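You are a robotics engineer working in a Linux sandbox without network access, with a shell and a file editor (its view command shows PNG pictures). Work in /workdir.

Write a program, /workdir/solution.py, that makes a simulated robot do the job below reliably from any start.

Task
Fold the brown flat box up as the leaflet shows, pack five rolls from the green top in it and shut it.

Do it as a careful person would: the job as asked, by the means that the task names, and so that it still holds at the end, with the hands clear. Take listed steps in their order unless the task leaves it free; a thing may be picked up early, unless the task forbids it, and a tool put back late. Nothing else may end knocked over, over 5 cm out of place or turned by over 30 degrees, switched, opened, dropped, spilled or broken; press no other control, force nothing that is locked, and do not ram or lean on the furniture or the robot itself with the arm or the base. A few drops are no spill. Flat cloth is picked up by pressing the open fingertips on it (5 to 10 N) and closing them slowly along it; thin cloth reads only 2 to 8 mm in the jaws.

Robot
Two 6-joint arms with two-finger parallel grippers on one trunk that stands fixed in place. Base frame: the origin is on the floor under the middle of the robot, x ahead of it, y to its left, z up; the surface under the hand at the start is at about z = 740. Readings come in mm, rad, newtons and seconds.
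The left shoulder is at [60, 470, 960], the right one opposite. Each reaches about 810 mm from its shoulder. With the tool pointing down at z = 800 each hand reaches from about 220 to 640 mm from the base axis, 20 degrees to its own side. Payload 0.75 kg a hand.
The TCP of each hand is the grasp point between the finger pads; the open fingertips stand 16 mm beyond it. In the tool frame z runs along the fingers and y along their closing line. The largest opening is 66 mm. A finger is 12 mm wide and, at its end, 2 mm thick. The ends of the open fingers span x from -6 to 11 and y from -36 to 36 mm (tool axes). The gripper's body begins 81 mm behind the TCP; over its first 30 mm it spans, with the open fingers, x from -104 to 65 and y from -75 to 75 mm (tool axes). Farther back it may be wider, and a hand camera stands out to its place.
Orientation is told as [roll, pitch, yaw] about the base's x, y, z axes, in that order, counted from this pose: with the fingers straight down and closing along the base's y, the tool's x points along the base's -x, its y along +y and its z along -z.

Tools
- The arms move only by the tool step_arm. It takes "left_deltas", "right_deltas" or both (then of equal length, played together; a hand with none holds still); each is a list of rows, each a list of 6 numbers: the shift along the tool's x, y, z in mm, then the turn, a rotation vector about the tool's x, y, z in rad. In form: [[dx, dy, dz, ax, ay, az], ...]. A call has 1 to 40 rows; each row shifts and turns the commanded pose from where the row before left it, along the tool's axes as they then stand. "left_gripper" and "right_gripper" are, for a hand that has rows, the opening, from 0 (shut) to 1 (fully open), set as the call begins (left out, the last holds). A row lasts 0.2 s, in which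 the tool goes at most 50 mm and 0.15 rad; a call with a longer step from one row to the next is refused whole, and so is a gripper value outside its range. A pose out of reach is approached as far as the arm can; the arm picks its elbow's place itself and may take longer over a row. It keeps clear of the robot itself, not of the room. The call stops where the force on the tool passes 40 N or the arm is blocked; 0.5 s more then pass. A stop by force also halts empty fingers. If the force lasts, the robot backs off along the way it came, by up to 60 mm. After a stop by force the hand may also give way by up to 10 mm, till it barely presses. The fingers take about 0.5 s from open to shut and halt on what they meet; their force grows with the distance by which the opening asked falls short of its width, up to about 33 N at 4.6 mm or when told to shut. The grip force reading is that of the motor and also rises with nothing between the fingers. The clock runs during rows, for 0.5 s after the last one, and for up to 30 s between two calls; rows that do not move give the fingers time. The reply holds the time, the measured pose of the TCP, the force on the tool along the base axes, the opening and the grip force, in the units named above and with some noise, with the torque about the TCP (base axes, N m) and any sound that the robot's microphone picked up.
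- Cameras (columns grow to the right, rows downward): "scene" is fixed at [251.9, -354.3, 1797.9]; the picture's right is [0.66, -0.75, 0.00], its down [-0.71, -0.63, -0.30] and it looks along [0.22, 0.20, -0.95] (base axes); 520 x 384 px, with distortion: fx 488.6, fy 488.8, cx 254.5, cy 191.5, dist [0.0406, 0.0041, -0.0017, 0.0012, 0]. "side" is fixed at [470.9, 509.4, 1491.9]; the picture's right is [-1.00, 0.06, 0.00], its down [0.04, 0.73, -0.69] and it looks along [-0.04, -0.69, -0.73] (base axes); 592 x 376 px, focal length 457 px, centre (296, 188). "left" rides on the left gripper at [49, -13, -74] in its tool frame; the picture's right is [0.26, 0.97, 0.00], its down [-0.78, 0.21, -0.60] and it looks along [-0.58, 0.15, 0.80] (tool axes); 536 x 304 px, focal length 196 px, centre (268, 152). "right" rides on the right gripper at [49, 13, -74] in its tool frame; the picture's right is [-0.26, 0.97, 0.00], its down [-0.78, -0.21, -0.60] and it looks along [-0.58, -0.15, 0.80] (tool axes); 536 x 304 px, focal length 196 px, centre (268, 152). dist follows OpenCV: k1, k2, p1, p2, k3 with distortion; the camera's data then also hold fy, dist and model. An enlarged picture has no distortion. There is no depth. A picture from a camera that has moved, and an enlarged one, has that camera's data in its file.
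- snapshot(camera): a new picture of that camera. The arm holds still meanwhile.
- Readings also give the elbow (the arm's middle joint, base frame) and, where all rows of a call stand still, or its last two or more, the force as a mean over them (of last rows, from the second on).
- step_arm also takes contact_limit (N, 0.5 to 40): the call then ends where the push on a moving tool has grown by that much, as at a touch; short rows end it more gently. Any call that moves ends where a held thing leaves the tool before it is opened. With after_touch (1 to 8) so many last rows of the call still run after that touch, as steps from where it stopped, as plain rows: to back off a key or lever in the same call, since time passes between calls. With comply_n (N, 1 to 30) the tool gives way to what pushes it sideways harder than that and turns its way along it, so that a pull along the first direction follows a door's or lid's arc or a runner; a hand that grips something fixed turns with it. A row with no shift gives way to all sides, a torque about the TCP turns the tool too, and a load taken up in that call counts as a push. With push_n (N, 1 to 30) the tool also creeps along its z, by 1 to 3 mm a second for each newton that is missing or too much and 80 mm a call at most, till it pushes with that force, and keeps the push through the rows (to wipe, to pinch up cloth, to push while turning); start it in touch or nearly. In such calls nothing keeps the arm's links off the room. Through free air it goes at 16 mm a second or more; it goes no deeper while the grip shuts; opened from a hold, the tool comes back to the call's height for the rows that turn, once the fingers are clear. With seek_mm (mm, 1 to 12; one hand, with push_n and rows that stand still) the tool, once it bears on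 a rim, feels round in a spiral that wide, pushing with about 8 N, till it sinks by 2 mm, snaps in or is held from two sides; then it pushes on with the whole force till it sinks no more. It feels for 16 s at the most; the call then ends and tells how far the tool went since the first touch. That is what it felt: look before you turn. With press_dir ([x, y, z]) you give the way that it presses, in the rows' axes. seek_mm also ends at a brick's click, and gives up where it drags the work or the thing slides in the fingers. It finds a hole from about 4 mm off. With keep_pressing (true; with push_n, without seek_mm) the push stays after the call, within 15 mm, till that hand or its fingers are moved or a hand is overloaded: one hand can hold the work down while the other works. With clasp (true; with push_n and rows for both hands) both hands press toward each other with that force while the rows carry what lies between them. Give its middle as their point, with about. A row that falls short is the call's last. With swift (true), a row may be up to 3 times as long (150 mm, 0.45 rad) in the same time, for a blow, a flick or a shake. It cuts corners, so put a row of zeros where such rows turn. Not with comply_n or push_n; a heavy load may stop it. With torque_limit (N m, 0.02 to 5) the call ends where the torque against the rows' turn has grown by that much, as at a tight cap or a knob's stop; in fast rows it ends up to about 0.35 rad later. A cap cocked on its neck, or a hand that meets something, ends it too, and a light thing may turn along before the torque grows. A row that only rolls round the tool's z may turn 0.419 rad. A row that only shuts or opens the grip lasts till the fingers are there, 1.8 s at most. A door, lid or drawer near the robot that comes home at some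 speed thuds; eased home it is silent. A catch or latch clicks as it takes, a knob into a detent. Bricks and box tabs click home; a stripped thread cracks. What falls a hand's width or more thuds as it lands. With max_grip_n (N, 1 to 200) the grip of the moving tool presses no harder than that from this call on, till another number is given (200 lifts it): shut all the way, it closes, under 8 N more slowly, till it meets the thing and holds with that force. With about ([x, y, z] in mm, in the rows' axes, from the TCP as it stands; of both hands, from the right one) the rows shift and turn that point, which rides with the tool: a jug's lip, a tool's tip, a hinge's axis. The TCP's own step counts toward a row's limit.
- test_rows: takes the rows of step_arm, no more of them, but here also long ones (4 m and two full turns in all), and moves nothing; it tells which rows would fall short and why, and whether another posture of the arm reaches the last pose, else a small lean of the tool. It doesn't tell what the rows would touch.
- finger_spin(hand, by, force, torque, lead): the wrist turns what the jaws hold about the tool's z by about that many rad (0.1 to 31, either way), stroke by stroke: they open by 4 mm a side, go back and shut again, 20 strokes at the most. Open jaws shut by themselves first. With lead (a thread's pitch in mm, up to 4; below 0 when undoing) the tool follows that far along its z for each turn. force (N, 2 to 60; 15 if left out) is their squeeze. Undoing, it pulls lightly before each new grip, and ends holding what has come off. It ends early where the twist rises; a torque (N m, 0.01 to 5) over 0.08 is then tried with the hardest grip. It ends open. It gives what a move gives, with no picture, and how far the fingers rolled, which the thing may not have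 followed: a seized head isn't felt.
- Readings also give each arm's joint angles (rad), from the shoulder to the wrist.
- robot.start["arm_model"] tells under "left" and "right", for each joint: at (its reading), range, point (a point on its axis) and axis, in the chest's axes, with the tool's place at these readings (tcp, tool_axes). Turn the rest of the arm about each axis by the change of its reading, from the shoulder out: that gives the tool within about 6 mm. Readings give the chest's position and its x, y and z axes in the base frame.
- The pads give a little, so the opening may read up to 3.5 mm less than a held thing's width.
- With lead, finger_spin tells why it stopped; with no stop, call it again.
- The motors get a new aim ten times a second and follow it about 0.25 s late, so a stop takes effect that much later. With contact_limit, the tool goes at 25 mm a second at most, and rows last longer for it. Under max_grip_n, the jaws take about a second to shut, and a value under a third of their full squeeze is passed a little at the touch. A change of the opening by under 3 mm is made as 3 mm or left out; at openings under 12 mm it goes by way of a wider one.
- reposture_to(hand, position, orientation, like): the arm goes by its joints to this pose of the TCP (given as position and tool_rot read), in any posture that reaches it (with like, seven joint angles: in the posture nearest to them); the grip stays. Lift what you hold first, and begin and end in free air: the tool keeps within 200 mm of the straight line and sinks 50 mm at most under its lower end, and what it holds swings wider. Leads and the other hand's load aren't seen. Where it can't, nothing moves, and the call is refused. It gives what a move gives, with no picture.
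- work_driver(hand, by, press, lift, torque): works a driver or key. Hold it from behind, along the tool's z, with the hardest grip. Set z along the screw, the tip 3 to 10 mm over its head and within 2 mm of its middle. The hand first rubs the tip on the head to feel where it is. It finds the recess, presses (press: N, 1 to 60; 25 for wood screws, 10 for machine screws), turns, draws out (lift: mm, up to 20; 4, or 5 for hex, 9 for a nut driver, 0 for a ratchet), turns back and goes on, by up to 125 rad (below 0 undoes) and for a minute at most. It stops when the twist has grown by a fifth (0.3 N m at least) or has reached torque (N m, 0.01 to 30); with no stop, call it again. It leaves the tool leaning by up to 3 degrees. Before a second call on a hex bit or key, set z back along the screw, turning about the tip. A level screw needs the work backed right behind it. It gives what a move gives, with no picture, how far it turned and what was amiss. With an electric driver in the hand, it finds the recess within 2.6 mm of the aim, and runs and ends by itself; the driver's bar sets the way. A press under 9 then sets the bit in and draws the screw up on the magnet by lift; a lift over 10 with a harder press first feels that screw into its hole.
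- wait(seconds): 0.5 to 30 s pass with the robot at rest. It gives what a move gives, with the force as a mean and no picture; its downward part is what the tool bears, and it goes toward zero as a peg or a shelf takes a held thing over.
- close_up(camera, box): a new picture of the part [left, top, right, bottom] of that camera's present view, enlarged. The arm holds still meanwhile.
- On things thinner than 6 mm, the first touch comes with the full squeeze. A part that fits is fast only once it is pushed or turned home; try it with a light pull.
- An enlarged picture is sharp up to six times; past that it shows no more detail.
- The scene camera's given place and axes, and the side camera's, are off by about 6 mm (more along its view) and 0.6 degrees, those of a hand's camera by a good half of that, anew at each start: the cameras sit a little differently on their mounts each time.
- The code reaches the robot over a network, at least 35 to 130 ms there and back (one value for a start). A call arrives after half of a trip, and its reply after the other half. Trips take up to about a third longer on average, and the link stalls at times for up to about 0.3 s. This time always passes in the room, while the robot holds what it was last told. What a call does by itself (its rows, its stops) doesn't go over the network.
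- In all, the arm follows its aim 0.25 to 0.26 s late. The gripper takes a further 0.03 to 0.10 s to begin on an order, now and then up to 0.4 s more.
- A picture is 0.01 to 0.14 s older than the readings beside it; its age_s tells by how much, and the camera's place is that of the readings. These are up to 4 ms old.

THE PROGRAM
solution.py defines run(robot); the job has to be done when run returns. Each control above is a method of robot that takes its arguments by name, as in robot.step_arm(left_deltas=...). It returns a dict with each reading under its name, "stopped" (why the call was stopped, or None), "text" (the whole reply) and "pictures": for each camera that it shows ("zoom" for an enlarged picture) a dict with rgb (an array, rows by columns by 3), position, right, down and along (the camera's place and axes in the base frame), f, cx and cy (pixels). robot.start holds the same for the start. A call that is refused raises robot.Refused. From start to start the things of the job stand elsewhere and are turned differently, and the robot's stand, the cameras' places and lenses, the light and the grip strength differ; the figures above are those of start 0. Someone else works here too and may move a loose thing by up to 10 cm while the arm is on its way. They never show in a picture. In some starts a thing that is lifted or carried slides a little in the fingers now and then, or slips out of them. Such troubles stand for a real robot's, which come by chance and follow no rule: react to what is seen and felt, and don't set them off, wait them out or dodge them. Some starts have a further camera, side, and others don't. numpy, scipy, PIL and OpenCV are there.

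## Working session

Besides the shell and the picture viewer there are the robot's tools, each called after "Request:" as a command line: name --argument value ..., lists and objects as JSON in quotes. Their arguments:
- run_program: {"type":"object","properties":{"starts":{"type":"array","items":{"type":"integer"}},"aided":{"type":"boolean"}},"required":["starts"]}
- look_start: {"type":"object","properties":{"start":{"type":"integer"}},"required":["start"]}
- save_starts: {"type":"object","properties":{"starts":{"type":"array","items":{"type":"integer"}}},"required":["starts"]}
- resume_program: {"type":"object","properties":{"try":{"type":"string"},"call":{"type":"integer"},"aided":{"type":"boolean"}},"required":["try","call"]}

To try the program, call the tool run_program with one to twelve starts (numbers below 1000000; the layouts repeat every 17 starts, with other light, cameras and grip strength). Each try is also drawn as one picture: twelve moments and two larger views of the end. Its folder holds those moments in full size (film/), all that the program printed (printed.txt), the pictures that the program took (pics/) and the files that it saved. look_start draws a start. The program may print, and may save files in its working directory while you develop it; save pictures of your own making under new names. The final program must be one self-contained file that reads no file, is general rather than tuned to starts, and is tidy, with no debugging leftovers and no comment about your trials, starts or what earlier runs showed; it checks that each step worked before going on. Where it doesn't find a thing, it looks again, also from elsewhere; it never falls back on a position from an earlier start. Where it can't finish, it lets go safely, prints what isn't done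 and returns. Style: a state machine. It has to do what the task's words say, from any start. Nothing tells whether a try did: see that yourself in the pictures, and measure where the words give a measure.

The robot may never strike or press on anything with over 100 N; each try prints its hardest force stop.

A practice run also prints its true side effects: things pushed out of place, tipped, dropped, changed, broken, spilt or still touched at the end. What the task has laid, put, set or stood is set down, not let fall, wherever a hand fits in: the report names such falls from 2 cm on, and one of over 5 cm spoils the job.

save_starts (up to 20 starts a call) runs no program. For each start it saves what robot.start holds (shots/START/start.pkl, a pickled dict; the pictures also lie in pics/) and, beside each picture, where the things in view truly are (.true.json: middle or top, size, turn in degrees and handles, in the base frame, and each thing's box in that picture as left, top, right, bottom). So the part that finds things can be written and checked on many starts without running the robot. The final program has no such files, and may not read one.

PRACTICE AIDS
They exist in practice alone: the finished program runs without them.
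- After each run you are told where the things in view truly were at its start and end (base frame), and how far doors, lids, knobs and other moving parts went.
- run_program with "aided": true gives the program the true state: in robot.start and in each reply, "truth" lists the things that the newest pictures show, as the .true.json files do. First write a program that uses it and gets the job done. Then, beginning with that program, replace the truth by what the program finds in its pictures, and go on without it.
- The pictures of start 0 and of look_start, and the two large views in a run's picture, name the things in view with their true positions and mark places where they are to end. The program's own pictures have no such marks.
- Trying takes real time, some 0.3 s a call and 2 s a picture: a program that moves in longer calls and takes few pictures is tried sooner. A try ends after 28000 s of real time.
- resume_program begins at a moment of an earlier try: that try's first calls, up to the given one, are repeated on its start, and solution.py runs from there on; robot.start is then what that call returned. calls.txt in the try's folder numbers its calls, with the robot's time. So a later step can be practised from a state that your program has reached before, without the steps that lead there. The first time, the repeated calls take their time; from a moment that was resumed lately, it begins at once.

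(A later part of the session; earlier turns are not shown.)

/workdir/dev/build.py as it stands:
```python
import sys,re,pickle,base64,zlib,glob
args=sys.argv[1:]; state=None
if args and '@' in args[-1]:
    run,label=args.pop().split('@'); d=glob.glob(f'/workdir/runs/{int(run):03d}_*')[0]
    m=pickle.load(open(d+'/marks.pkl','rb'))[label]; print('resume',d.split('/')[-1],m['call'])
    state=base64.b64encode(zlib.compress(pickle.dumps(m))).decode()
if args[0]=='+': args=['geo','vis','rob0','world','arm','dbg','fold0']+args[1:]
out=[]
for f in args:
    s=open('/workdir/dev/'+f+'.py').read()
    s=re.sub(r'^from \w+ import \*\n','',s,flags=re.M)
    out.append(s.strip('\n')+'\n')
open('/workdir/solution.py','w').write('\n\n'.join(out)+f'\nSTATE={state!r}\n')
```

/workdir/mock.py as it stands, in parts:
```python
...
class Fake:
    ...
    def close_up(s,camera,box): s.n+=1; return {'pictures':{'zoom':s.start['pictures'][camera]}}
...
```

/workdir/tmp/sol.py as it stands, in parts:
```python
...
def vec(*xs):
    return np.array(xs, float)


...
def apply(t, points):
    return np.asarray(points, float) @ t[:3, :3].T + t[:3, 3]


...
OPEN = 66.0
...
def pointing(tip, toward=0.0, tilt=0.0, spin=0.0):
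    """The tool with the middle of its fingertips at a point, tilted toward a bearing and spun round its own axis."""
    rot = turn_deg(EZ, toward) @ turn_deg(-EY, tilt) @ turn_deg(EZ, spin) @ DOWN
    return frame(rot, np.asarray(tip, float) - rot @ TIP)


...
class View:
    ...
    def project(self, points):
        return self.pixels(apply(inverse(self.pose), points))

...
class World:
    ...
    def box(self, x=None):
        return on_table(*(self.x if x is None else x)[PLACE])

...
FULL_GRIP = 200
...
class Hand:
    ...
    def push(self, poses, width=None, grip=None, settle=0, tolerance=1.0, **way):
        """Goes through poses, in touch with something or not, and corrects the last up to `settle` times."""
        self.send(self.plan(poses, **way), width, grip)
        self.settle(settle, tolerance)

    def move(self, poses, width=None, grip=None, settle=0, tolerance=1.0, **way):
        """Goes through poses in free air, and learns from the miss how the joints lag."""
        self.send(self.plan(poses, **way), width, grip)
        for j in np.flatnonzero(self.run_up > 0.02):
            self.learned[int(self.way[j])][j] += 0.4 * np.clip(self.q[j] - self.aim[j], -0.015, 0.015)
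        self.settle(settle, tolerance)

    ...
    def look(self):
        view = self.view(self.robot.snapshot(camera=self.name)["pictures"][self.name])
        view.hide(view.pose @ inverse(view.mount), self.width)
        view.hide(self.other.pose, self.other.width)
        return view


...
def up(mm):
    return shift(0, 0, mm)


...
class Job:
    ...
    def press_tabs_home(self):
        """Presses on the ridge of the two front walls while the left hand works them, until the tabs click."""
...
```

```bash
cd /workdir; cat src/3_world.py src/dev.py; cat build.py | head -70; cat seg.sh sum.sh
```

```text
# ----------------------------------------------------------------------------------------------------------- world

PLACE = slice(0, 3)
FOLDS = slice(3, 17)
FIXED_CAMERA = {"scene": slice(17, 23), "side": slice(23, 29)}
JOINT_OFFSET = {"left": slice(29, 35), "right": slice(35, 41)}
PLAY = {"left": slice(41, 47), "right": slice(47, 53)}
MOUNT_TURN = {"left": slice(53, 56), "right": slice(56, 59)}
PLAY_SIGMA = vec(0.6, 0.6, 0.6, 0.002, 0.002, 0.002)


def fold_index(name):
    return FOLDS.start + HINGES.index(name)


class World:
    """Kalman estimate of the box's place and folds, of the arms' joint offsets and of the cameras' mounts."""

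    def __init__(self):
        self.x, sigma = np.zeros(59), np.zeros(59)
        sigma[PLACE], sigma[FOLDS] = (30, 30, 0.1), 0.05
        for part in FIXED_CAMERA.values():
            sigma[part] = (6, 6, 10, 0.01, 0.01, 0.01)
        for hand in SHOULDER:
            sigma[JOINT_OFFSET[hand]] = (0.015, 0.015, 0.02, 0.04, 0.04, 0.04)
            sigma[PLAY[hand]], sigma[MOUNT_TURN[hand]] = PLAY_SIGMA, 0.005
        self.cov = np.diag(sigma ** 2)

    def box(self, x=None):
        return on_table(*(self.x if x is None else x)[PLACE])

    def folds(self, x=None):
        return dict(zip(HINGES, (self.x if x is None else x)[FOLDS]))

    def fold(self, name):
        return self.x[fold_index(name)]

    def reset(self, index, value, sigma):
        self.x[index] = value
        self.cov[index, :] = self.cov[:, index] = 0
        self.cov[index, index] = sigma ** 2

    def expect(self, folds, sigma):
        for name, angle in folds.items():
            self.reset(fold_index(name), angle, sigma)

    def loosen(self, mm, degrees):
        self.cov[PLACE, PLACE] += np.diag(vec(mm, mm, math.radians(degrees)) ** 2)

    def moved_to(self, box):
        self.x[PLACE] = *box[:2, 3], math.radians(bearing(box[:, 0]))
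        self.loosen(8, 3)

    def tool(self, hand, q, x=None):
        return arm_frames(hand, q + (self.x if x is None else x)[JOINT_OFFSET[hand]])[-1]

    def camera(self, view, x=None):
        x = self.x if x is None else x
        if view.name in FIXED_CAMERA:
            return view.given @ nudge(x[FIXED_CAMERA[view.name]])
        return (self.tool(view.name, view.joints, x) @ nudge(x[PLAY[view.name]])
                @ about(TIP, turn(x[MOUNT_TURN[view.name]])) @ view.mount)

    def box_in(self, view, x=None):
        return inverse(self.camera(view, x)) @ self.box(x)

    def fit(self, view, x, reaches, panels):
        """The estimate and its covariance after fitting these panels' outline from x on; None without enough of it."""
        parts = [PLACE, FOLDS] + [table[view.name] for table in (FIXED_CAMERA, JOINT_OFFSET, PLAY, MOUNT_TURN)
                                  if view.name in table]
        steps, prior = np.diag(np.sqrt(np.diag(self.cov)) * 1e-3), np.linalg.inv(self.cov)
        for reach in reaches:
            placed, frames = self.box_in(view, x), panel_frames(self.folds(x))
            outline = Outline(view, placed, frames, reach, panels)
            if outline.count < 12:
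                return None
            misfit, jac = outline.misfit(placed, frames), np.zeros((outline.count, len(x)))
            for part in parts:
                for i in np.flatnonzero(steps.diagonal()[part] > (1e-4 if part is FOLDS else 0)) + part.start:
                    y = x + steps[i]
                    moved = (placed, panel_frames(self.folds(y))) if part is FOLDS else (self.box_in(view, y), frames)
                    jac[:, i] = (outline.misfit(*moved) - misfit) / steps[i, i]
            x, info = robust_step(misfit, jac, x, self.x, prior, max(reach / 4, 0.4), 0.5)
        cov = np.linalg.inv(info)
        return x, (cov + cov.T) / 2

    def see(self, view, options=(), reach=12, earlier=()):
        """Takes in a picture of the box and tells whether the model fits it.

        It chooses among the options for unsure folds, with the help of earlier pictures of the box as it stands.
        """
        sights = [(other, other.box) for other in earlier]
        if view.name in PLAY:
            for i, sigma in enumerate(PLAY_SIGMA):
                self.reset(PLAY[view.name].start + i, 0.0, sigma)
        steady = [name for name in PANELS if not options or name not in carried_by(options[0])]
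        x = (self.fit(view, self.x, [r for r in (40, 24, 12, 6) if r <= reach], steady) or [self.x])[0]
        trials = []
        for option in likely_folds([(view, self.box_in(view, x))] + sights, self.folds(x), options) if options else [{}]:
            trial, guess = copy.deepcopy(self), x.copy()
            trial.expect(option, 6.0)
            guess[FOLDS] = np.where([name in option for name in HINGES], trial.x[FOLDS], x[FOLDS])
            fitted = trial.fit(view, guess, (8, 4, 2, 1.5), PANELS)
            if fitted:
                seen = view, self.box_in(view, fitted[0]), panel_frames(self.folds(fitted[0]))
                shown, lacking = edge_support(*seen)
                if outline_clash(*seen) < 0.25 and lacking < 0.4 * shown:
                    surprise = np.minimum(((fitted[0] - self.x)[FOLDS] / 15) ** 2, 10).sum()
                    support = sum(likeness(*sight, seen[2]) for sight in [seen[:2]] + sights)
                    trials.append((support - surprise, fitted))
        if not trials:
            return False
        _, fitted = max(trials, key=lambda trial: trial[0])
        self.x, self.cov = fitted
        for name in options[0] if options else ():
            if self.cov[fold_index(name), fold_index(name)] > 9:
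                self.expect({name: self.fold(name)}, 3.0)
        view.pose, view.box = self.camera(view), self.box_in(view)
        return True
# ================= DEV HOOKS =================
import sys,pickle,base64,zlib,time,traceback,copy
np.set_printoptions(linewidth=200,suppress=True,precision=1)
SHORT={'right side':'near side','left side':'far side','right front ear':'near front ear','left front ear':'far front ear','right back ear':'near back ear','left back ear':'far back ear','front wall':'front','wall top':'rim','inner wall':'inner','back wall':'back','lid':'lid','lid flap':'tuck','right lid wing':'near wing','left lid wing':'far wing'}
def truth(reply):
    out={}
    for t in reply.get('truth',None) or []:
        n=t['name']
        if n=='brown flat box': out['box']=(*t['centre'],(t['yaw']+360)%360-180,t['tilt'])
        elif 'now' in t and n.startswith('brown'): out[SHORT.get(n[15:],n[15:])]=t['now']
        elif n=='roll': out.setdefault('rolls',[]).append((*t['centre'],t.get('tilt',0)))
    return out
def brief(n): return ''.join(w[0] for w in n.split()).upper() if ' ' in n else n
LOGF=open('log.txt','w'); LOOKF=open('looks.pkl','wb'); MARKS={}; G={}
def log(*a): print(*a,file=LOGF); LOGF.flush()
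def where():
    f=sys._getframe(2); names=[]
    while f and len(names)<2:
        n=f.f_code.co_name
        if n not in ('send','push','move','settle','set_width','travel','g','dev_send','look','observe','look_from','dev_see','wrapped','<lambda>','scene_view'): names.append(f'{n}:{f.f_lineno}')
        f=f.f_back
    return names[0]
def tline(tr):
    b=tr.get('box')
    return ' '.join(f'{brief(k)}={v:.0f}' for k,v in sorted(tr.items()) if k not in('box','rolls') and abs(v)>0.6)+(f' box {b[0]:.0f} {b[1]:.0f} {b[3]:.0f}'+(f' UP {b[2]:.0f} {b[4]}' if b[2]>742 or b[4]>1 else '') if b else '')
class Counted:
    def __init__(self,robot,n=0): self._r=robot; self.n=n; self.start=robot.start; self.Refused=robot.Refused; self.last=robot.start; self.picture=None
    def __getattr__(self,k):
        f=getattr(self._r,k)
        def g(**kw):
            self.n+=1
            r=self.last=f(**kw)
            if 'left_ft_force' in r:
                if r['stopped']: log('   stop;',r['stopped'],'forces before',G.get('F'),'after',r['left_ft_force'],r['right_ft_force'])
                G['F']=r['left_ft_force'],r['right_ft_force']
            if k in('snapshot','close_up'): self.picture=list(r['pictures'].values())[0]
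            if k=='step_arm':
                name='left' if 'left_deltas' in kw else 'right'; job=G['job']; hand=getattr(job,name)
                q=joints_for(name,pose_read(r,name),hand.aim); q=hand.q if q is None else q
                B=inverse(job.world.box()); T=B@job.world.tool(name,q); w=r[name+'_width']
                tip=apply(T,TIP); miss=tip-apply(B@hand.goal,TIP); F=B[:3,:3]@np.array(r[name+'_ft_force'])
                f0=lambda v:','.join(f'{x:.0f}' for x in v)
                extra=' '.join(f'[{kk[:60]}: {str(v)[:75]}]' for kk,v in r.items() if (kk not in self.start and kk!='truth' and 'joints allow' not in kk and 'mean force' not in kk and 'stops so far' not in kk and 'stopped in' not in kk) or (kk=='stopped' and v))
                log(f"{self.n} {r['t']:.0f}s {where()} {name[0].upper()}{len(kw[name+'_deltas'])} tip {f0(tip)} miss {f0(miss)} w{w:.0f} g{r[name+'_grasp_force']:.0f} F{f0(F)} |",tline(truth(r)),extra)
            return r
        return g
_see=World.see
def dev_see(self,view,options=(),reach=12,earlier=()):
    R=G['robot']; tr=truth(R.last); before=dict(x=self.x.copy(),cov=self.cov.copy()); t0=time.time()
    ok=_see(self,view,options,reach,earlier); f=self.folds(); b=tr.get('box')
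    p={k:(cv2.imencode('.png',np.ascontiguousarray(v[:,:,::-1]))[1] if k=='rgb' else v) for k,v in R.picture.items()}
    pickle.dump(dict(n=R.n,where=where(),name=view.name,picture=p,hidden=np.packbits(view.hidden),joints=view.joints,mount=getattr(view,'mount',None),options=list(options),reach=reach,earlier=len(earlier),truth=tr,ok=ok,after=self.x.copy(),**before),LOOKF); LOOKF.flush()
    errs=' '.join(f'{brief(k)}={f[k]:.0f}/{tr[k]:.0f}' for k in HINGES if k in tr and (abs(f[k]-tr[k])>3 or (options and k in options[0]))) if tr else ' '.join(f'{brief(k)}={v:.0f}' for k,v in f.items() if abs(v)>0.6)
    log(f"{R.n} SEE {view.name} {where()} {'ok' if ok else 'FAIL'} clash {outline_clash(view,self.box_in(view),panel_frames(f)):.2f} {time.time()-t0:.1f}s box",
        f'{self.x[0]:.0f} {self.x[1]:.0f} {math.degrees(self.x[2]):.1f}', 'err',vec(self.x[0]-b[0],self.x[1]-b[1],math.degrees(self.x[2])-b[3]) if b else '',errs)
    if OPTS.get('truth')=='1' and tr:
        bad={k:tr[k] for k in HINGES if k in tr and abs(f[k]-tr[k])>5}
        if bad or not ok:
            self.x,self.cov=before['x'],before['cov']
            self.expect({k:tr[k] for k in HINGES if k in tr and (abs(tr[k]-self.fold(k))>2 or k in bad)},1.0)
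            if b and not ok and view.name!='scene':
                for i,(v,s) in enumerate(((b[0],3),(b[1],3),(math.radians(b[3]),0.02))): self.reset(i,v,s)
            ok2=_see(self,view,(),reach); log('    truth used',list(bad),ok2); ok=ok2 or bool(b)
    return ok
World.see=dev_see
def snapshot_job(job):
    d={k:v for k,v in job.__dict__.items() if k not in('robot','world','left','right','scene','pinning')}
    hands={h.name:{k:v for k,v in h.__dict__.items() if k not in('robot','world','other')} for h in (job.left,job.right)}
    scene={k:v for k,v in job.scene.__dict__.items() if not(isinstance(v,np.ndarray) and v.size>100)}
    return copy.deepcopy(dict(job=d,hands=hands,world=job.world.__dict__,scene=scene,pinning=job.pinning.name if job.pinning else None))
def restore_job(m,robot):
    job=Job.__new__(Job); job.__dict__.update(m['job']); job.robot=robot; job.world=World(); job.world.__dict__.update(m['world'])
    for n,d in m['hands'].items():
        h=Hand.__new__(Hand); h.__dict__.update(d); h.robot,h.world=robot,job.world; h.__dict__.setdefault("taken_at",None); setattr(job,n,h)
    job.left.other,job.right.other=job.right,job.left
    job.scene=View.__new__(View); job.scene.__dict__.update(m['scene']); job.pinning=getattr(job,m['pinning']) if m['pinning'] else None
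    return job
def fingerprint(r):
    if 'right_position' in r: return np.array([*r['left_position'],*r['right_position'],r['t']])
    p=list(r['pictures'].values())[0]; return np.array([*p['position'],p['f'],p['cx'],p['cy'],p['rgb'].mean()])
def mismatch(m,r):
    if 'right_position' in r: return sum(np.abs(m['hands'][h]['reading'][:3,3]-r[h+'_position']).sum() for h in SHOULDER)
    return np.abs(m['print']-fingerprint(r)).sum()
def mark(label,state=None):
    key=f"{label}.{G['robot'].n}"; MARKS[key]=dict(snapshot_job(G['job']),call=G['robot'].n,state=state or label,print=fingerprint(G['robot'].last))
    pickle.dump(MARKS,open('marks.pkl','wb')); log('=== MARK',key,f"real {time.time()-G['t0']:.0f}")
class Enough(Exception): pass
def wrap_state(name):
    f=getattr(Job,name)
    def wrapped(self):
        mark(name)
        if name==OPTS.get('stop'): raise Enough()
        try: return f(self)
        except (Setback,G['robot'].Refused) as e:
            log('!!! SETBACK',name,e,' <- '.join(f'{x.name}:{x.lineno}' for x in traceback.extract_tb(e.__traceback__)[:0:-1]))
            G['setbacks']=G.get('setbacks',0)+1
            if G['setbacks']>int(OPTS.get('setbacks',99)): raise Enough()
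            raise
    setattr(Job,name,wrapped)
def shot(name,centre=(0,0,30),half=190):
    job=G['job']; job.scene_view(apply(job.world.box(),[np.array(centre)+half*vec(np.cos(a),np.sin(a),0) for a in np.arange(0,6.28,0.5)]))
    cv2.imwrite(name+'.png',G['robot'].picture['rgb'][:,:,::-1]); log('SHOT',name,tline(truth(G['robot'].last)),np.round(truth(G['robot'].last).get('rolls',[])).tolist())
real_run=run
def run(robot):
    G['t0']=time.time()
    for n in STEPS: wrap_state(n)
    if STATE and robot.start.get("t",1)>0:
        m=min(pickle.loads(zlib.decompress(base64.b64decode(STATE))),key=lambda m:mismatch(m,robot.start)); R=G['robot']=Counted(robot,m['call']); job=restore_job(m,R); state=OPTS.get('state',m['state'])
    else:
        R=G['robot']=Counted(robot); job=Job(R); state='survey'
    G['job']=job; log('start keys',list(robot.start)[:5])
    try:
        if 'experiment' in globals(): experiment(job)
        else: real_run(R,job,state)
    except Enough: pass
    except Exception: log(traceback.format_exc()[-700:]); print(traceback.format_exc()[-300:])
    shot('end'); log('END real',round(time.time()-G['t0']),'offsets',*(np.degrees(job.world.x[s]) for s in JOINT_OFFSET.values()))
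    print('calls',R.n,'setbacks',G.get('setbacks',0)); print(' '*2600)
#!/usr/bin/env python3
"""build.py final | dev [RUN@label] [K=V ...]"""
import sys,glob,pickle,base64,zlib,os
args=sys.argv[1:]
parts=[open(f).read().strip('\n') for f in sorted(glob.glob('/workdir/src/[0-9]_*.py'))]
src='\n\n\n'.join(parts)+'\n'
open('/workdir/tmp/sol.py','w').write(src)
if not args: sys.exit()
if args[0]=='dev':
    state=None; opts={}; ms=[]
    for a in args[1:]:
        if '=' in a: k,v=a.split('=',1); opts[k]=v
        elif '@' in a:
            run,label=a.split('@'); run,_,st=run.partition('/'); d=glob.glob(f'/workdir/runs/{int(run):03d}_'+(f'start{st}' if st else '*'))[0]
            marks=pickle.load(open(d+'/marks.pkl','rb'))
            key=[k for k in marks if k==label] or [k for k in marks if k.startswith(label)]
            m=marks[key[0]]; print('resume',d.split('/')[-1],key[0],m['call'])
            ms.append(m); state=base64.b64encode(zlib.compress(pickle.dumps(ms))).decode()
    src+=f'\n\nSTATE={state!r}\nOPTS={opts!r}\n'+open('/workdir/src/dev.py').read()
    if 'extra' in opts: src+='\n\n'+open('/workdir/src/'+opts['extra']+'.py').read()
open('/workdir/solution.py','w').write(src)
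#!/bin/bash
# seg.sh RUN START from-call to-call [drop-keys-regex]
awk -v a=$3 -v b=$4 '{n=$1+0} n>=a&&n<=b || (/^!!!|^===/ && last>=a && last<=b) {print} n>0{last=n}' /workdir/runs/$(printf %03d $((10#$1)))_start$2/log.txt | sed -E "s/ (${5:-FBE|NBE})=[-0-9/]+//g; s/^([0-9]+) [0-9]+s /\1 /; s/\[stopped: stopped in row [0-9]+ \([a-z]+ hand\): the (held thing|force)[^]]*\]/[\1]/; s/:[0-9]{4} / /" | cut -c1-${6:-165}
#!/bin/bash
# sum.sh : setbacks and end of the newest batch
./v.sh "SETBACK|SHOT|Error|Trace" "FBE|NBE|NFE|FFE" 400 | sed -E 's/stopped in row ([0-9]+) \((left|right) hand\): the force[^;]*; the commanded pose is now the measured one/FORCE \2/; s/!!! SETBACK/!/; s/\[\[.*//' | cut -c1-170
```

```bash
cd /workdir; ./seg.sh 127 232 455 520 "FBE|NBE|NFE|FFE" 190
```

```text
455 hold_side R8 tip 114,-26,68 miss -2,-1,-7 w48 g0 F-14,-9,2 | FS=82 front=90 inner=14 NS=92 rim=70 box 406 -85 -1 
456 hold_side R3 tip 115,-26,30 miss -0,-1,0 w48 g0 F2,2,4 | FS=83 front=90 inner=14 NS=92 rim=71 box 406 -85 -1 
457 hold_side R3 tip 107,-30,30 miss 2,-5,-0 w2 g32 F18,8,-2 | FS=92 front=90 inner=17 NS=92 rim=73 box 404 -88 -2 
458 let_side_go R1 tip 106,-31,29 miss 0,-6,-1 w2 g32 F-13,-10,6 | FS=91 front=90 inner=17 NS=92 rim=75 box 403 -88 -2 
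459 let_side_go R1 tip 103,-30,26 miss -2,-5,-3 w30 g0 F-9,-7,4 | FS=88 front=89 inner=17 NS=92 rim=76 box 403 -88 -2 
460 let_side_go R3 tip 105,-26,84 miss -2,-1,4 w30 g0 F-1,0,-6 | FS=88 front=89 inner=18 NS=92 rim=77 box 403 -88 -2 
461 SEE right roll_lip_over ok clash 0.01 0.5s box 398 -88 -2.2 err [-4.6 -0.2 -0.2] rim=52/77 inner=40/18
462 lead L7 tip -57,69,43 miss 0,4,-4 w39 g1 F-4,9,7 | FS=90 front=90 inner=16 NS=90 rim=95 box 389 -86 0 
463 lead L3 tip -57,67,38 miss 0,1,1 w36 g2 F-7,12,12 | FS=90 front=90 inner=22 NS=90 rim=98 box 388 -86 0 
464 lead L3 tip -58,65,33 miss -1,-2,2 w30 g8 F5,-6,1 | FS=90 front=89 inner=45 NS=90 rim=95 box 388 -92 -1 [held thing]
466 lead L2 tip -62,67,22 miss -5,-1,-9 w32 g2 F-6,9,9 | FS=90 front=89 inner=51 NS=90 rim=97 box 386 -89 -1 
467 lead L3 tip -63,68,18 miss -6,-2,-8 w26 g2 F-5,12,5 | FS=90 front=89 inner=61 NS=90 rim=97 box 386 -90 -1 
468 lead L2 tip -63,67,20 miss -6,-5,-3 w23 g16 F-5,10,7 | FS=90 front=89 inner=66 NS=90 rim=95 box 386 -91 -1 
469 lead L2 tip -62,68,21 miss -5,-10,-0 w23 g31 F-5,8,8 | FS=90 front=89 inner=66 NS=90 rim=94 box 386 -91 -1 
470 squeeze L1 tip -62,71,14 miss -5,-7,-5 w29 g1 F2,-2,8 | FS=90 front=89 inner=62 NS=90 rim=96 box 386 -86 -2 
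471 squeeze L1 tip -63,77,13 miss -6,-1,-7 w29 g2 F7,-14,-0 | FS=90 front=89 inner=62 NS=90 rim=96 box 385 -80 -2 
472 squeeze L3 tip -62,78,16 miss -5,-0,-4 w8 g26 F5,-10,-0 | FS=88 front=90 inner=109 NS=88 rim=71 box 385 -89 -2 UP 744 1 
=== MARK lock.472 real 422
473 press_tabs_home R8 tip 90,69,113 miss 2,2,13 w66 g0 F-14,-11,-0 | FS=88 front=90 inner=109 NS=88 rim=71 box 385 -89 -3 UP 744 1 
474 SEE right press_tabs_home FAIL clash 0.43 0.1s box 398 -88 -2.2 err [13.4  0.8  0.8] 
474 SEE right press_tabs_home ok clash 0.02 0.1s box 382 -90 -2.5 err [-3.2 -1.   0.5] rim=65/71
475 press_tabs_home R7 tip 92,81,73 miss 4,1,9 w0 g22 F3,2,4 | FS=88 front=90 inner=109 NS=88 rim=71 box 385 -89 -3 UP 744 1 
476 press_tabs_home R1 tip 88,80,65 miss 0,0,1 w0 g23 F2,2,4 | FS=88 front=90 inner=109 NS=88 rim=71 box 385 -89 -3 UP 744 1 
477 press_tabs_home R8 tip 88,80,59 miss -0,-0,2 w0 g22 F-6,-4,10 | FS=88 front=90 inner=108 NS=88 rim=72 box 383 -89 -3 UP 745 2 
478 press_tabs_home R7 tip 88,79,58 miss -0,-1,3 w0 g22 F-7,-1,21 | FS=88 front=90 inner=108 NS=88 rim=73 box 383 -89 -3 UP 745 2 
479 work_walls L4 tip -47,81,12 miss -6,-1,-8 w9 g29 F-4,13,13 | FS=89 front=90 inner=101 NS=89 rim=79 box 383 -89 -3 
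480 work_walls L4 tip -47,82,11 miss -6,-1,-8 w13 g32 F-5,18,11 | FS=89 front=90 inner=99 NS=89 rim=82 box 383 -90 -3 [heard: click, click]
481 press_tabs_home R7 tip 89,53,124 miss 4,-1,12 w0 g22 F14,13,-4 | FS=89 front=90 inner=99 NS=89 rim=82 box 382 -91 -3 
482 press_tabs_home R2 tip 91,22,122 miss 3,1,6 w0 g22 F15,11,-3 | FS=89 front=90 inner=99 NS=89 rim=82 box 382 -91 -3 
483 let_front_go L2 tip -47,82,14 miss -6,-1,-5 w33 g0 F-7,15,11 | FS=89 front=90 inner=99 NS=89 rim=82 box 381 -100 -4 
484 let_front_go L4 tip -50,81,73 miss -9,-3,-11 w34 g0 F1,0,-7 | FS=89 front=90 inner=98 NS=89 rim=82 box 378 -101 -4 UP 789 9 
485 look_at_front L8 tip -52,120,120 miss -7,-3,-5 w66 g0 F10,-15,-2 | back=-2 FS=89 front=90 inner=98 NS=89 rim=82 box 376 -80 -4 UP 848 22 
486 SEE left look_at_front FAIL clash 0.58 0.6s box 382 -90 -2.5 err [  5.8 -10.    1.5] front=90/90 rim=65/82 inner=110/98
486 SEE left look_at_front FAIL clash 0.58 0.7s box 382 -90 -2.5 err [  5.8 -10.    1.5] front=90/90 rim=65/82 inner=110/98
!!! SETBACK lock the box does not look as expected observe <- look_from:1323 <- look_at_front:1512 <- lock:1873
487 park L16 tip -107,513,242 miss -0,-3,-2 w66 g0 F8,-2,2 | FS=89 FW=1 front=90 inner=97 rim=82 box 361 -10 1 
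488 park R22 tip -59,-511,248 miss 3,2,4 w66 g0 F-8,4,-4 | front=90 rim=82 box 361 -10 1 
489 SEE scene locate ok clash 0.00 0.2s box 356 -11 0.7 err [-5.1 -0.5 -0.3] rim=64/82
490 SEE scene recover ok clash 0.01 1.2s box 356 -10 0.7 err [-5.  -0.4 -0.3] front=90/90 rim=74/82
=== MARK front_wall.490 real 447
491 bring R20 tip -101,-2,83 miss 3,-2,2 w40 g0 F-3,-8,2 | front=90 inner=97 NS=89 rim=82 box 361 -10 1 
492 SEE right bring ok clash 0.01 0.1s box 356 -11 0.7 err [-5.3 -0.9 -0.3] rim=74/82 NS=93/89
493 bring R4 tip -103,1,40 miss 2,1,4 w40 g0 F2,2,4 | front=90 inner=97 NS=89 rim=82 box 361 -10 1 
494 bring R1 tip -106,1,36 miss -1,1,0 w40 g0 F1,3,4 | front=90 inner=97 NS=89 rim=82 box 361 -10 1 
495 bring R1 tip -106,1,35 miss -1,1,-1 w2 g31 F4,6,7 | front=90 inner=97 NS=90 rim=82 box 361 -9 1 
496 bring R7 tip -68,-73,36 miss -1,0,0 w2 g32 F3,6,-1 | front=90 inner=97 NS=91 rim=82 box 400 -84 0 
497 bring R1 tip -106,-0,36 miss -1,-0,0 w40 g0 F0,2,-2 | front=90 inner=97 NS=91 rim=82 box 400 -85 0 
498 bring R3 tip -100,2,113 miss 5,2,7 w40 g0 F-1,0,-6 | front=90 inner=97 NS=91 rim=82 box 400 -85 0 
499 SEE right bring ok clash 0.01 0.3s box 396 -86 0.1 err [-4.3 -0.5  0.1] rim=74/82
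500 look_at_front L14 tip -52,120,113 miss -7,-4,-11 w66 g0 F-8,12,-0 | FS=89 front=90 inner=97 NS=91 rim=82 box 400 -85 0 
501 SEE left look_at_front ok clash 0.01 1.4s box 395 -79 -0.0 err [-4.7  5.9 -0. ] front=89/90 rim=81/82 inner=98/97
502 front_wall R32 tip -95,-3,117 miss -183,57,7 w40 g0 F4,7,-3 | FS=89 front=90 inner=97 NS=91 rim=82 box 400 -85 0 [right hand out of reach, approached as far as the arm can: row 2 (row 2:
!!! SETBACK front_wall right hand out of reach, approached as far as the arm can send:910 <- move:929 <- travel:959 <- front_wall:1855
504 let_go L2 tip -52,112,113 miss -0,-0,0 w66 g0 F-8,10,0 | FS=89 front=90 inner=97 NS=91 rim=82 box 400 -85 0 
505 let_go L5 tip -57,123,154 miss -6,5,-34 w66 g0 F6,-8,-23 | FS=89 front=90 inner=97 NS=91 rim=82 box 400 -85 0 
506 park L14 tip -64,149,154 miss 34,-360,-90 w66 g0 F-8,13,-6 | FS=89 front=90 inner=97 NS=91 rim=82 box 400 -85 0 [force]
508 park L16 tip -67,168,184 miss 31,-341,-60 w66 g0 F-9,11,-2 | FS=89 front=90 inner=97 NS=91 rim=82 box 400 -85 0 [force]
510 park L15 tip -97,501,246 miss 1,-8,2 w66 g0 F9,-2,3 | FS=89 front=90 inner=97 NS=91 rim=82 box 400 -85 0 
511 park R18 tip -97,-519,240 miss 0,2,-4 w66 g0 F-8,5,-4 | FW=1 box 400 -85 0 
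512 SEE scene locate ok clash 0.00 0.2s box 396 -85 0.2 err [-4.2 -0.3  0.2] 
513 SEE scene recover ok clash 0.01 0.8s box 396 -85 0.1 err [-3.8 -0.1  0.1] 
=== MARK front_wall.513 real 464
514 look_at_front L14 tip -50,118,121 miss -5,-6,-4 w66 g0 F-8,13,0 | FS=89 front=90 inner=97 NS=91 rim=82 box 400 -85 0 
515 SEE left look_at_front ok clash 0.01 0.6s box 396 -79 -0.0 err [-3.7  6.  -0. ] front=90/90 rim=81/82 inner=98/97
516 front_wall R19 tip 87,-59,110 miss -1,1,0 w66 g0 F-13,-7,0 | FS=89 front=90 inner=97 NS=91 rim=82 box 400 -85 0 
517 hold_front L8 tip -59,74,78 miss -2,-4,2 w36 g0 F2,-2,4 | FS=89 front=90 inner=97 NS=91 rim=82 box 400 -85 0 
518 SEE left hold_front ok clash 0.01 0.2s box 403 -80 0.4 err [2.9 5.3 0.4] rim=76/82
519 hold_front L5 tip -56,74,17 miss 1,-4,1 w36 g0 F-5,10,4 | FS=89 front=90 inner=97 NS=91 rim=82 box 400 -85 0 
520 hold_front L1 tip -54,72,21 miss 3,-6,5 w36 g0 F5,-11,-7 | FS=89 front=90 inner=97 NS=91 rim=82 box 400 -85 0 
```

```bash
cd /workdir; for d in runs/12[37]_start*; do echo $d; grep -E "work_walls|let_front_go" $d/log.txt | awk 'NR<=12' | grep -v "^$" | sed -E 's/^([0-9]+) [0-9]+s /\1 /; s/\|.*(box .*)/| \1/' | cut -c1-130 | head -9; done 2>/dev/null | head -120
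```

```text
runs/123_start221
468 work_walls:1634 L4 tip -45,79,15 miss -2,-1,-4 w9 g26 F-2,11,7 | box 383 -82 -2 [heard: click, click]
471 let_front_go:1440 L2 tip -48,84,8 miss -5,4,-11 w34 g0 F-5,11,2 | box 382 -81 -2 
472 let_front_go:1441 L3 tip -48,80,78 miss -5,0,-7 w34 g0 F-0,4,-7 | box 382 -81 -2 
703 let_front_go:1440 L2 tip -39,79,33 miss 1,1,1 w34 g0 F6,-8,-6 | box 406 59 0 
704 let_front_go:1441 L3 tip -40,80,95 miss 0,2,-2 w34 g0 F-0,2,-6 | box 406 59 0 
719 let_front_go:1440 L2 tip -0,77,15 miss -0,-1,-1 w34 g0 F-6,6,2 | box 406 62 0 
720 let_front_go:1441 L3 tip -1,77,83 miss -1,-1,2 w34 g0 F-3,2,-6 | box 406 62 0 
runs/123_start222
445 work_walls:1634 L4 tip -41,80,19 miss 1,-2,-0 w9 g32 F-1,10,7 | box 383 -84 -2 
446 work_walls:1634 L4 tip -41,81,19 miss 1,-3,-1 w12 g33 F-3,18,8 | box 383 -84 -2 [heard: click, click]
449 let_front_go:1440 L2 tip -44,83,17 miss -2,-1,-3 w34 g0 F2,-3,3 | box 382 -85 -1 
450 let_front_go:1441 L3 tip -44,83,80 miss -2,-0,-4 w34 g0 F-0,2,-7 | box 382 -85 -1 
685 let_front_go:1440 L2 tip -41,80,31 miss -1,2,-1 w34 g0 F7,-11,-6 | box 402 63 0 
686 let_front_go:1441 L3 tip -41,79,92 miss -1,1,-5 w34 g0 F-0,2,-8 | box 402 63 0 
701 let_front_go:1440 L2 tip -1,78,14 miss -1,-0,-1 w34 g0 F-2,3,3 | box 401 68 0 
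702 let_front_go:1441 L3 tip -2,77,80 miss -2,-1,0 w34 g0 F-1,2,-7 | box 401 68 0 
runs/123_start223
461 work_walls:1634 L4 tip -42,77,17 miss -2,-1,-3 w9 g33 F-3,13,10 | box 385 -79 -1 
462 work_walls:1634 L4 tip -43,78,16 miss -2,-2,-3 w11 g33 F-2,18,9 | box 385 -79 -1 [heard: click, click]
465 let_front_go:1440 L2 tip -46,80,11 miss -6,-0,-9 w34 g0 F-0,0,3 | box 384 -80 -1 
466 let_front_go:1441 L3 tip -46,81,78 miss -6,1,-7 w34 g0 F-1,3,-6 | box 384 -80 -1 
722 let_front_go:1440 L2 tip -39,79,33 miss 1,1,1 w34 g0 F6,-7,-6 | box 397 63 0 
723 let_front_go:1441 L3 tip -40,78,99 miss 0,-0,1 w34 g0 F0,2,-7 | box 397 63 0 
738 let_front_go:1440 L2 tip 1,77,13 miss 1,-1,-2 w34 g0 F-8,8,1 | box 398 65 0 
739 let_front_go:1441 L3 tip 1,77,82 miss 1,-1,2 w34 g0 F-2,2,-7 | box 398 65 0 
runs/123_start224
439 work_walls:1634 L4 tip -44,78,16 miss -3,-0,-3 w9 g28 F-2,14,9 | box 381 -86 -2 
440 work_walls:1634 L4 tip -44,79,16 miss -3,-1,-4 w11 g27 F-4,18,11 | box 381 -86 -2 [heard: click, click]
443 let_front_go:1440 L2 tip -47,82,9 miss -5,2,-11 w34 g0 F-3,8,3 | box 380 -87 -2 
444 let_front_go:1441 L3 tip -48,78,78 miss -6,-1,-7 w34 g0 F-1,4,-6 | box 380 -87 -2 
713 let_front_go:1440 L2 tip -41,78,33 miss -1,0,1 w34 g0 F6,-12,-6 | box 396 17 -1 
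714 let_front_go:1441 L3 tip -41,78,98 miss -1,-0,1 w34 g0 F-2,3,-7 | box 396 17 -1 
728 let_front_go:1440 L2 tip 1,78,15 miss 1,-0,-1 w34 g0 F-6,7,4 | box 397 20 0 
729 let_front_go:1441 L3 tip 0,77,82 miss 0,-1,2 w34 g0 F-2,2,-7 | box 397 20 0 
runs/123_start225
489 work_walls:1634 L4 tip -46,78,17 miss -5,-2,-2 w9 g28 F-5,13,13 | box 380 -83 -2 
490 work_walls:1634 L4 tip -46,79,16 miss -5,-2,-3 w12 g28 F-7,17,14 | box 380 -84 -2 [heard: click, click]
493 let_front_go:1440 L2 tip -46,82,10 miss -4,1,-10 w34 g0 F-2,8,3 | box 380 -84 -3 
494 let_front_go:1441 L4 tip -43,82,78 miss -2,1,-7 w34 g0 F-0,1,-6 | box 380 -84 -3 
750 let_front_go:1440 L2 tip -38,79,34 miss 2,1,2 w34 g0 F6,-11,-6 | box 403 58 0 
751 let_front_go:1441 L3 tip -37,82,98 miss 3,3,1 w34 g0 F-0,1,-8 | box 403 58 0 
766 let_front_go:1440 L2 tip 0,78,13 miss 0,0,-3 w34 g0 F-2,4,2 | box 406 62 1 
767 let_front_go:1441 L3 tip -0,79,80 miss -0,1,-0 w34 g0 F-1,1,-6 | box 406 62 1 
runs/123_start226
runs/123_start227
442 work_walls:1634 L4 tip -45,82,14 miss -3,2,-5 w9 g22 F-3,14,9 | box 383 -80 -2 [heard: click, click]
445 let_front_go:1440 L2 tip -48,84,9 miss -6,4,-11 w34 g0 F-5,11,2 | box 382 -80 -2 
446 let_front_go:1441 L4 tip -48,81,77 miss -6,1,-8 w34 g0 F-1,2,-7 | box 382 -80 -2 
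679 let_front_go:1440 L2 tip -40,79,32 miss -0,1,-0 w34 g0 F-1,1,3 | box 393 41 0 
680 let_front_go:1441 L3 tip -38,78,99 miss 2,0,2 w34 g0 F-2,1,-7 | box 393 41 0 
695 let_front_go:1440 L2 tip 1,79,13 miss 1,1,-2 w34 g0 F-3,3,2 | box 393 43 1 
696 let_front_go:1441 L3 tip 1,77,81 miss 1,-1,1 w34 g0 F0,0,-7 | box 393 43 1 
runs/123_start228
471 work_walls:1634 L4 tip -43,83,12 miss -3,2,-7 w9 g22 F0,10,5 | box 378 -78 -1 [heard: click, click]
474 let_front_go:1440 L2 tip -46,85,7 miss -7,3,-12 w34 g0 F-2,4,2 | box 377 -78 -1 
475 let_front_go:1441 L3 tip -47,81,77 miss -7,-1,-7 w34 g0 F0,1,-7 | box 377 -78 -1 
736 let_front_go:1440 L2 tip -39,78,34 miss 1,0,2 w34 g0 F6,-11,-5 | box 397 23 0 
737 let_front_go:1441 L3 tip -40,80,100 miss -0,2,3 w34 g0 F-1,0,-7 | box 397 23 0 
751 let_front_go:1440 L2 tip 1,79,13 miss 1,1,-2 w35 g0 F-9,9,2 | box 399 25 1 
752 let_front_go:1441 L3 tip 1,77,83 miss 1,-1,2 w35 g0 F-1,1,-6 | box 399 25 1 
runs/123_start229
501 work_walls:1634 L4 tip -46,79,17 miss -1,-1,-2 w9 g20 F-3,12,9 | box 385 -93 -3 [heard: click, click]
504 let_front_go:1440 L2 tip -48,80,14 miss -2,1,-6 w34 g0 F-4,10,5 | box 386 -96 -2 
505 let_front_go:1441 L4 tip -48,80,78 miss -3,0,-6 w34 g0 F-1,2,-7 | box 385 -96 -2 
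767 let_front_go:1440 L2 tip -41,79,33 miss -1,1,1 w34 g0 F-2,4,-1 | box 386 54 0 
768 let_front_go:1441 L3 tip -39,81,98 miss 1,3,0 w34 g0 F-2,2,-7 | box 386 54 0 
783 let_front_go:1440 L2 tip 1,79,16 miss 1,1,0 w35 g0 F-10,9,2 | box 386 61 -1 
784 let_front_go:1441 L3 tip 1,78,83 miss 1,0,3 w35 g0 F-1,2,-7 | box 386 61 -1 
runs/123_start230
491 work_walls:1634 L4 tip -44,78,18 miss -1,0,-2 w9 g31 F-4,15,10 | box 378 -79 -2 [heard: click, click]
494 let_front_go:1440 L2 tip -48,78,12 miss -4,0,-7 w34 g0 F-3,10,3 | box 378 -79 -2 
495 let_front_go:1441 L4 tip -48,77,79 miss -5,-1,-5 w34 g0 F-1,4,-7 | box 378 -79 -2 
739 let_front_go:1440 L2 tip -41,78,32 miss -1,0,-0 w35 g0 F-3,4,-1 | box 391 62 1 
740 let_front_go:1441 L3 tip -38,77,99 miss 2,-1,1 w35 g0 F-1,2,-8 | box 391 62 1 
755 let_front_go:1440 L2 tip 1,78,13 miss 1,-0,-2 w34 g0 F-5,6,2 | box 392 64 1 
756 let_front_go:1441 L3 tip 1,77,83 miss 1,-1,2 w34 g0 F-1,2,-7 | box 392 64 1 
runs/127_start231
455 work_walls:1644 L4 tip -45,81,13 miss -1,0,-7 w9 g23 F1,10,4 | box 385 -77 -3 [heard: click, click]
458 let_front_go:1450 L2 tip -48,83,9 miss -4,3,-10 w34 g0 F-2,8,2 | box 384 -76 -2 
459 let_front_go:1451 L4 tip -46,81,79 miss -2,-0,-5 w34 g0 F-0,0,-5 | box 384 -76 -2 
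711 let_front_go:1450 L2 tip -38,80,34 miss 2,2,1 w34 g0 F-0,2,-8 | box 399 25 0 
712 let_front_go:1451 L3 tip -38,79,99 miss 2,1,2 w34 g0 F-1,2,-8 | box 399 25 0 
727 let_front_go:1450 L2 tip 1,79,15 miss 1,1,0 w34 g0 F-9,11,3 | box 400 30 1 
728 let_front_go:1451 L3 tip 0,78,82 miss 0,-0,2 w34 g0 F-1,1,-7 | box 400 30 1 
runs/127_start232
479 work_walls:1644 L4 tip -47,81,12 miss -6,-1,-8 w9 g29 F-4,13,13 | box 383 -89 -3 
480 work_walls:1644 L4 tip -47,82,11 miss -6,-1,-8 w13 g32 F-5,18,11 | box 383 -90 -3 [heard: click, click]
483 let_front_go:1450 L2 tip -47,82,14 miss -6,-1,-5 w33 g0 F-7,15,11 | box 381 -100 -4 
484 let_front_go:1451 L4 tip -50,81,73 miss -9,-3,-11 w34 g0 F1,0,-7 | box 378 -101 -4 UP 789 9 
522 let_front_go:1450 L2 tip -54,72,22 miss 3,-6,6 w34 g0 F8,-15,-5 | box 400 -87 0 
523 let_front_go:1451 L3 tip -56,74,86 miss 1,-4,5 w34 g0 F-0,0,-6 | box 400 -87 0 
785 let_front_go:1450 L2 tip -38,80,33 miss 2,2,1 w35 g0 F2,-2,3 | box 392 28 -1 
786 let_front_go:1451 L3 tip -38,81,96 miss 2,3,-1 w35 g0 F-0,-1,-7 | box 392 28 -1 
801 let_front_go:1450 L2 tip 1,83,12 miss 1,4,-3 w34 g0 F-8,9,2 | box 393 38 -1 
runs/127_start233
467 work_walls:1644 L4 tip -42,77,16 miss -2,-2,-4 w9 g23 F-1,10,11 | box 368 -81 -3 [heard: click, click]
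470 let_front_go:1450 L2 tip -45,80,7 miss -4,1,-12 w34 g0 F-2,7,2 | box 368 -81 -3 
471 let_front_go:1451 L4 tip -46,78,78 miss -5,-2,-6 w34 g0 F-1,1,-6 | box 368 -81 -3 
735 let_front_go:1450 L2 tip -39,78,33 miss 1,-1,1 w34 g0 F4,-9,-7 | box 393 19 -1 
736 let_front_go:1451 L3 tip -39,76,99 miss 1,-2,2 w34 g0 F-0,2,-8 | box 393 19 -1 
750 let_front_go:1450 L2 tip -0,78,13 miss -0,0,-2 w34 g0 F-4,4,2 | box 394 21 0 
751 let_front_go:1451 L3 tip 1,76,82 miss 1,-2,2 w34 g0 F-1,0,-7 | box 394 21 0 
runs/127_start234
454 work_walls:1644 L4 tip -49,81,11 miss -6,-0,-9 w9 g33 F-2,9,3 | box 383 -82 -4 [heard: click, click]
457 let_front_go:1450 L2 tip -50,84,8 miss -7,2,-11 w34 g0 F-6,12,1 | box 381 -82 -4 
458 let_front_go:1451 L3 tip -48,82,77 miss -5,1,-8 w34 g0 F-1,1,-7 | box 381 -82 -4 
690 let_front_go:1450 L2 tip -40,78,34 miss -0,0,1 w34 g0 F6,-6,-7 | box 395 59 -1 
691 let_front_go:1451 L3 tip -39,79,98 miss 1,1,1 w34 g0 F1,1,-7 | box 395 59 -1 
706 let_front_go:1450 L2 tip 1,79,14 miss 1,1,-1 w34 g0 F-8,7,2 | box 395 64 -1 
707 let_front_go:1451 L3 tip 0,77,83 miss 0,-1,2 w34 g0 F-1,0,-6 | box 395 64 -1 
runs/127_start235
438 work_walls:1644 L4 tip -43,81,16 miss -3,0,-3 w9 g33 F-3,14,13 | box 378 -75 -1 
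439 work_walls:1644 L4 tip -43,81,16 miss -3,-1,-4 w11 g33 F-6,18,11 | box 378 -76 -1 [heard: click, click]
442 let_front_go:1450 L2 tip -45,82,8 miss -5,0,-12 w34 g0 F3,-6,1 | box 378 -76 -1 
443 let_front_go:1451 L3 tip -48,81,80 miss -8,-0,-5 w34 g0 F-0,2,-6 | box 378 -76 -1 
675 let_front_go:1450 L2 tip -40,80,32 miss -0,2,-0 w34 g0 F-2,2,-1 | box 396 52 1 
676 let_front_go:1451 L3 tip -38,77,100 miss 2,-1,2 w34 g0 F-1,1,-8 | box 396 52 1 
691 let_front_go:1450 L2 tip 1,78,14 miss 1,0,-2 w34 g0 F-8,10,3 | box 395 54 1 
692 let_front_go:1451 L3 tip -0,76,80 miss -0,-2,-0 w34 g0 F-1,1,-6 | box 395 54 1 
```

```bash
cd /workdir; cat > src/x1.py <<'E'
def experiment(job):
    R=G['robot']
    job.press_tabs_home()
    def zoom(name):
        h=job.right
        v=h.look()
        pts=apply(job.world.box(),[vec(-85,75,-5),vec(-10,75,-5),vec(-85,75,60),vec(-10,75,60)])
        at=v.project(pts)
        part=np.clip([*at.min(0),*at.max(0)],0,[*v.size]*2)
        p=R.close_up(camera='right',box=[int(x) for x in part])['pictures']['zoom']
        cv2.imwrite(name+'.png',p['rgb'][:,:,::-1])
        cv2.imwrite(name+'_w.png',v.rgb[:,:,::-1] if hasattr(v,'rgb') else p['rgb'][:,:,::-1])
    job.right.move([job.world.box() @ pointing(vec(0,-40,90),90,40,180)],OPEN)
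    zoom('a')
    job.left.push([job.left.goal] * 2, 34, FULL_GRIP)
    zoom('b')
    job.left.move([up(15) @ job.left.goal])
    zoom('c')
E
./build.py dev 127/232@lock.472 truth=0 extra=x1
```

```text
resume 127_start232 lock.472 472
```

Request:
resume_program --try "127_start232" --call 472 --aided true

```text
start 232: the program ran to its end; ended at 777 s after 19 calls; force stops 0; side effects: none; picture: runs/128_start232/film.png
truly, at the start (base frame, mm): brown flat box middle [411.0, -333.0, 741.0], turned -154.0 degrees; roll middle [450.0, 52.0, 750.0], turned 51.0 degrees; brown flat box inside top [411.0, -335.0, 743.0], turned -154.0 degrees; roll middle [335.0, 18.0, 750.0], turned -39.0 degrees; roll middle [332.0, -74.0, 750.0], turned -115.0 degrees; roll middle [564.0, -101.0, 750.0], turned 132.0 degrees; roll middle [453.0, -73.0, 750.0], turned 11.0 degrees; brown flat box back wall middle [457.0, -431.0, 741.0], turned to -0.0 degrees (shut 90.0, open 0.0); brown flat box right back ear middle [337.0, -487.0, 741.0], turned to 0.0 degrees (shut 90.0, open 0.0); brown flat box right side middle [291.0, -390.0, 741.0], turned to 0.0 degrees (shut 90.0, open 0.0); brown flat box lid middle [502.0, -524.0, 741.0], turned to 0.0 degrees (shut 90.0, open 0.0); brown flat box right lid wing middle [393.0, -579.0, 741.0], turned to 0.0 degrees (shut 90.0, open 0.0); brown flat box left back ear middle [577.0, -373.0, 741.0], turned to 0.0 degrees (shut 90.0, open 0.0); brown flat box inner wall middle [338.0, -182.0, 741.0], turned to -0.0 degrees (shut 90.0, open 0.0); brown flat box left lid wing middle [614.0, -474.0, 741.0], turned to 0.0 degrees (shut 90.0, open 0.0); brown flat box left side middle [531.0, -275.0, 741.0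], turned to 0.0 degrees (shut 90.0, open 0.0)
truly, at the end (base frame, mm): brown flat box middle [382.0, -99.0, 742.0], turned 177.0 degrees; roll middle [284.0, 178.0, 750.0], turned 46.0 degrees; brown flat box inside top [382.0, -101.0, 743.0], turned 177.0 degrees; roll middle [347.0, 166.0, 750.0], turned -23.0 degrees; roll middle [471.0, 198.0, 750.0], turned 35.0 degrees; roll middle [540.0, 194.0, 750.0], turned -82.0 degrees; roll middle [606.0, 194.0, 750.0], turned 178.0 degrees; brown flat box right front ear middle [309.0, -16.0, 769.0], turned to 89.6 degrees (shut 90.0, open 0.0); brown flat box front wall middle [387.0, -18.0, 768.0], turned to 89.6 degrees (shut 90.0, open 0.0); brown flat box inner wall middle [386.0, -25.0, 770.0], turned to 99.2 degrees (shut 90.0, open 0.0); brown flat box wall top middle [387.0, -21.0, 795.0], turned to 79.9 degrees (shut 90.0, open 0.0); brown flat box right side middle [275.0, -93.0, 768.0], turned to 88.8 degrees (shut 90.0, open 0.0); brown flat box left back ear middle [455.0, -183.0, 769.0], turned to 88.7 degrees (shut 90.0, open 0.0); brown flat box right back ear middle [300.0, -174.0, 769.0], turned to 87.5 degrees (shut 90.0, open 0.0); brown flat box back wall middle [375.0, -207.0, 741.0], turned to -0.0 degrees (shut 90.0, open 0.0); brown flat box left front ear middle [464.0, -26.0, 769.0], turned to 89.6 degrees (shut 90.0, open 0.0)
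truly, parts that move: brown flat box back wall turns from 90 (shut) to 0 (open) degrees: -0 at the start, -0.2 to 2.3 on the way, -0 at the end; brown flat box right back ear turns from 90 (shut) to 0 (open) degrees: 0 at the start, -15.5 to 168.4 on the way, 87.5 at the end; brown flat box right side turns from 90 (shut) to 0 (open) degrees: 0 at the start, 0 to 142.6 on the way, 88.8 at the end; brown flat box lid turns from 90 (shut) to 0 (open) degrees: 0 at the start, -0.3 to 0.9 on the way, -0.2 at the end; brown flat box right lid wing turns from 90 (shut) to 0 (open) degrees: 0 at the start, 0 to 0.2 on the way, 0.1 at the end; brown flat box left back ear turns from 90 (shut) to 0 (open) degrees: 0 at the start, -12 to 172 on the way, 88.7 at the end; brown flat box inner wall turns from 90 (shut) to 0 (open) degrees: -0 at the start, -1.5 to 109.3 on the way, 99.2 at the end; brown flat box left lid wing turns from 90 (shut) to 0 (open) degrees: 0 at the start, 0 to 0.2 on the way, 0.1 at the end
```

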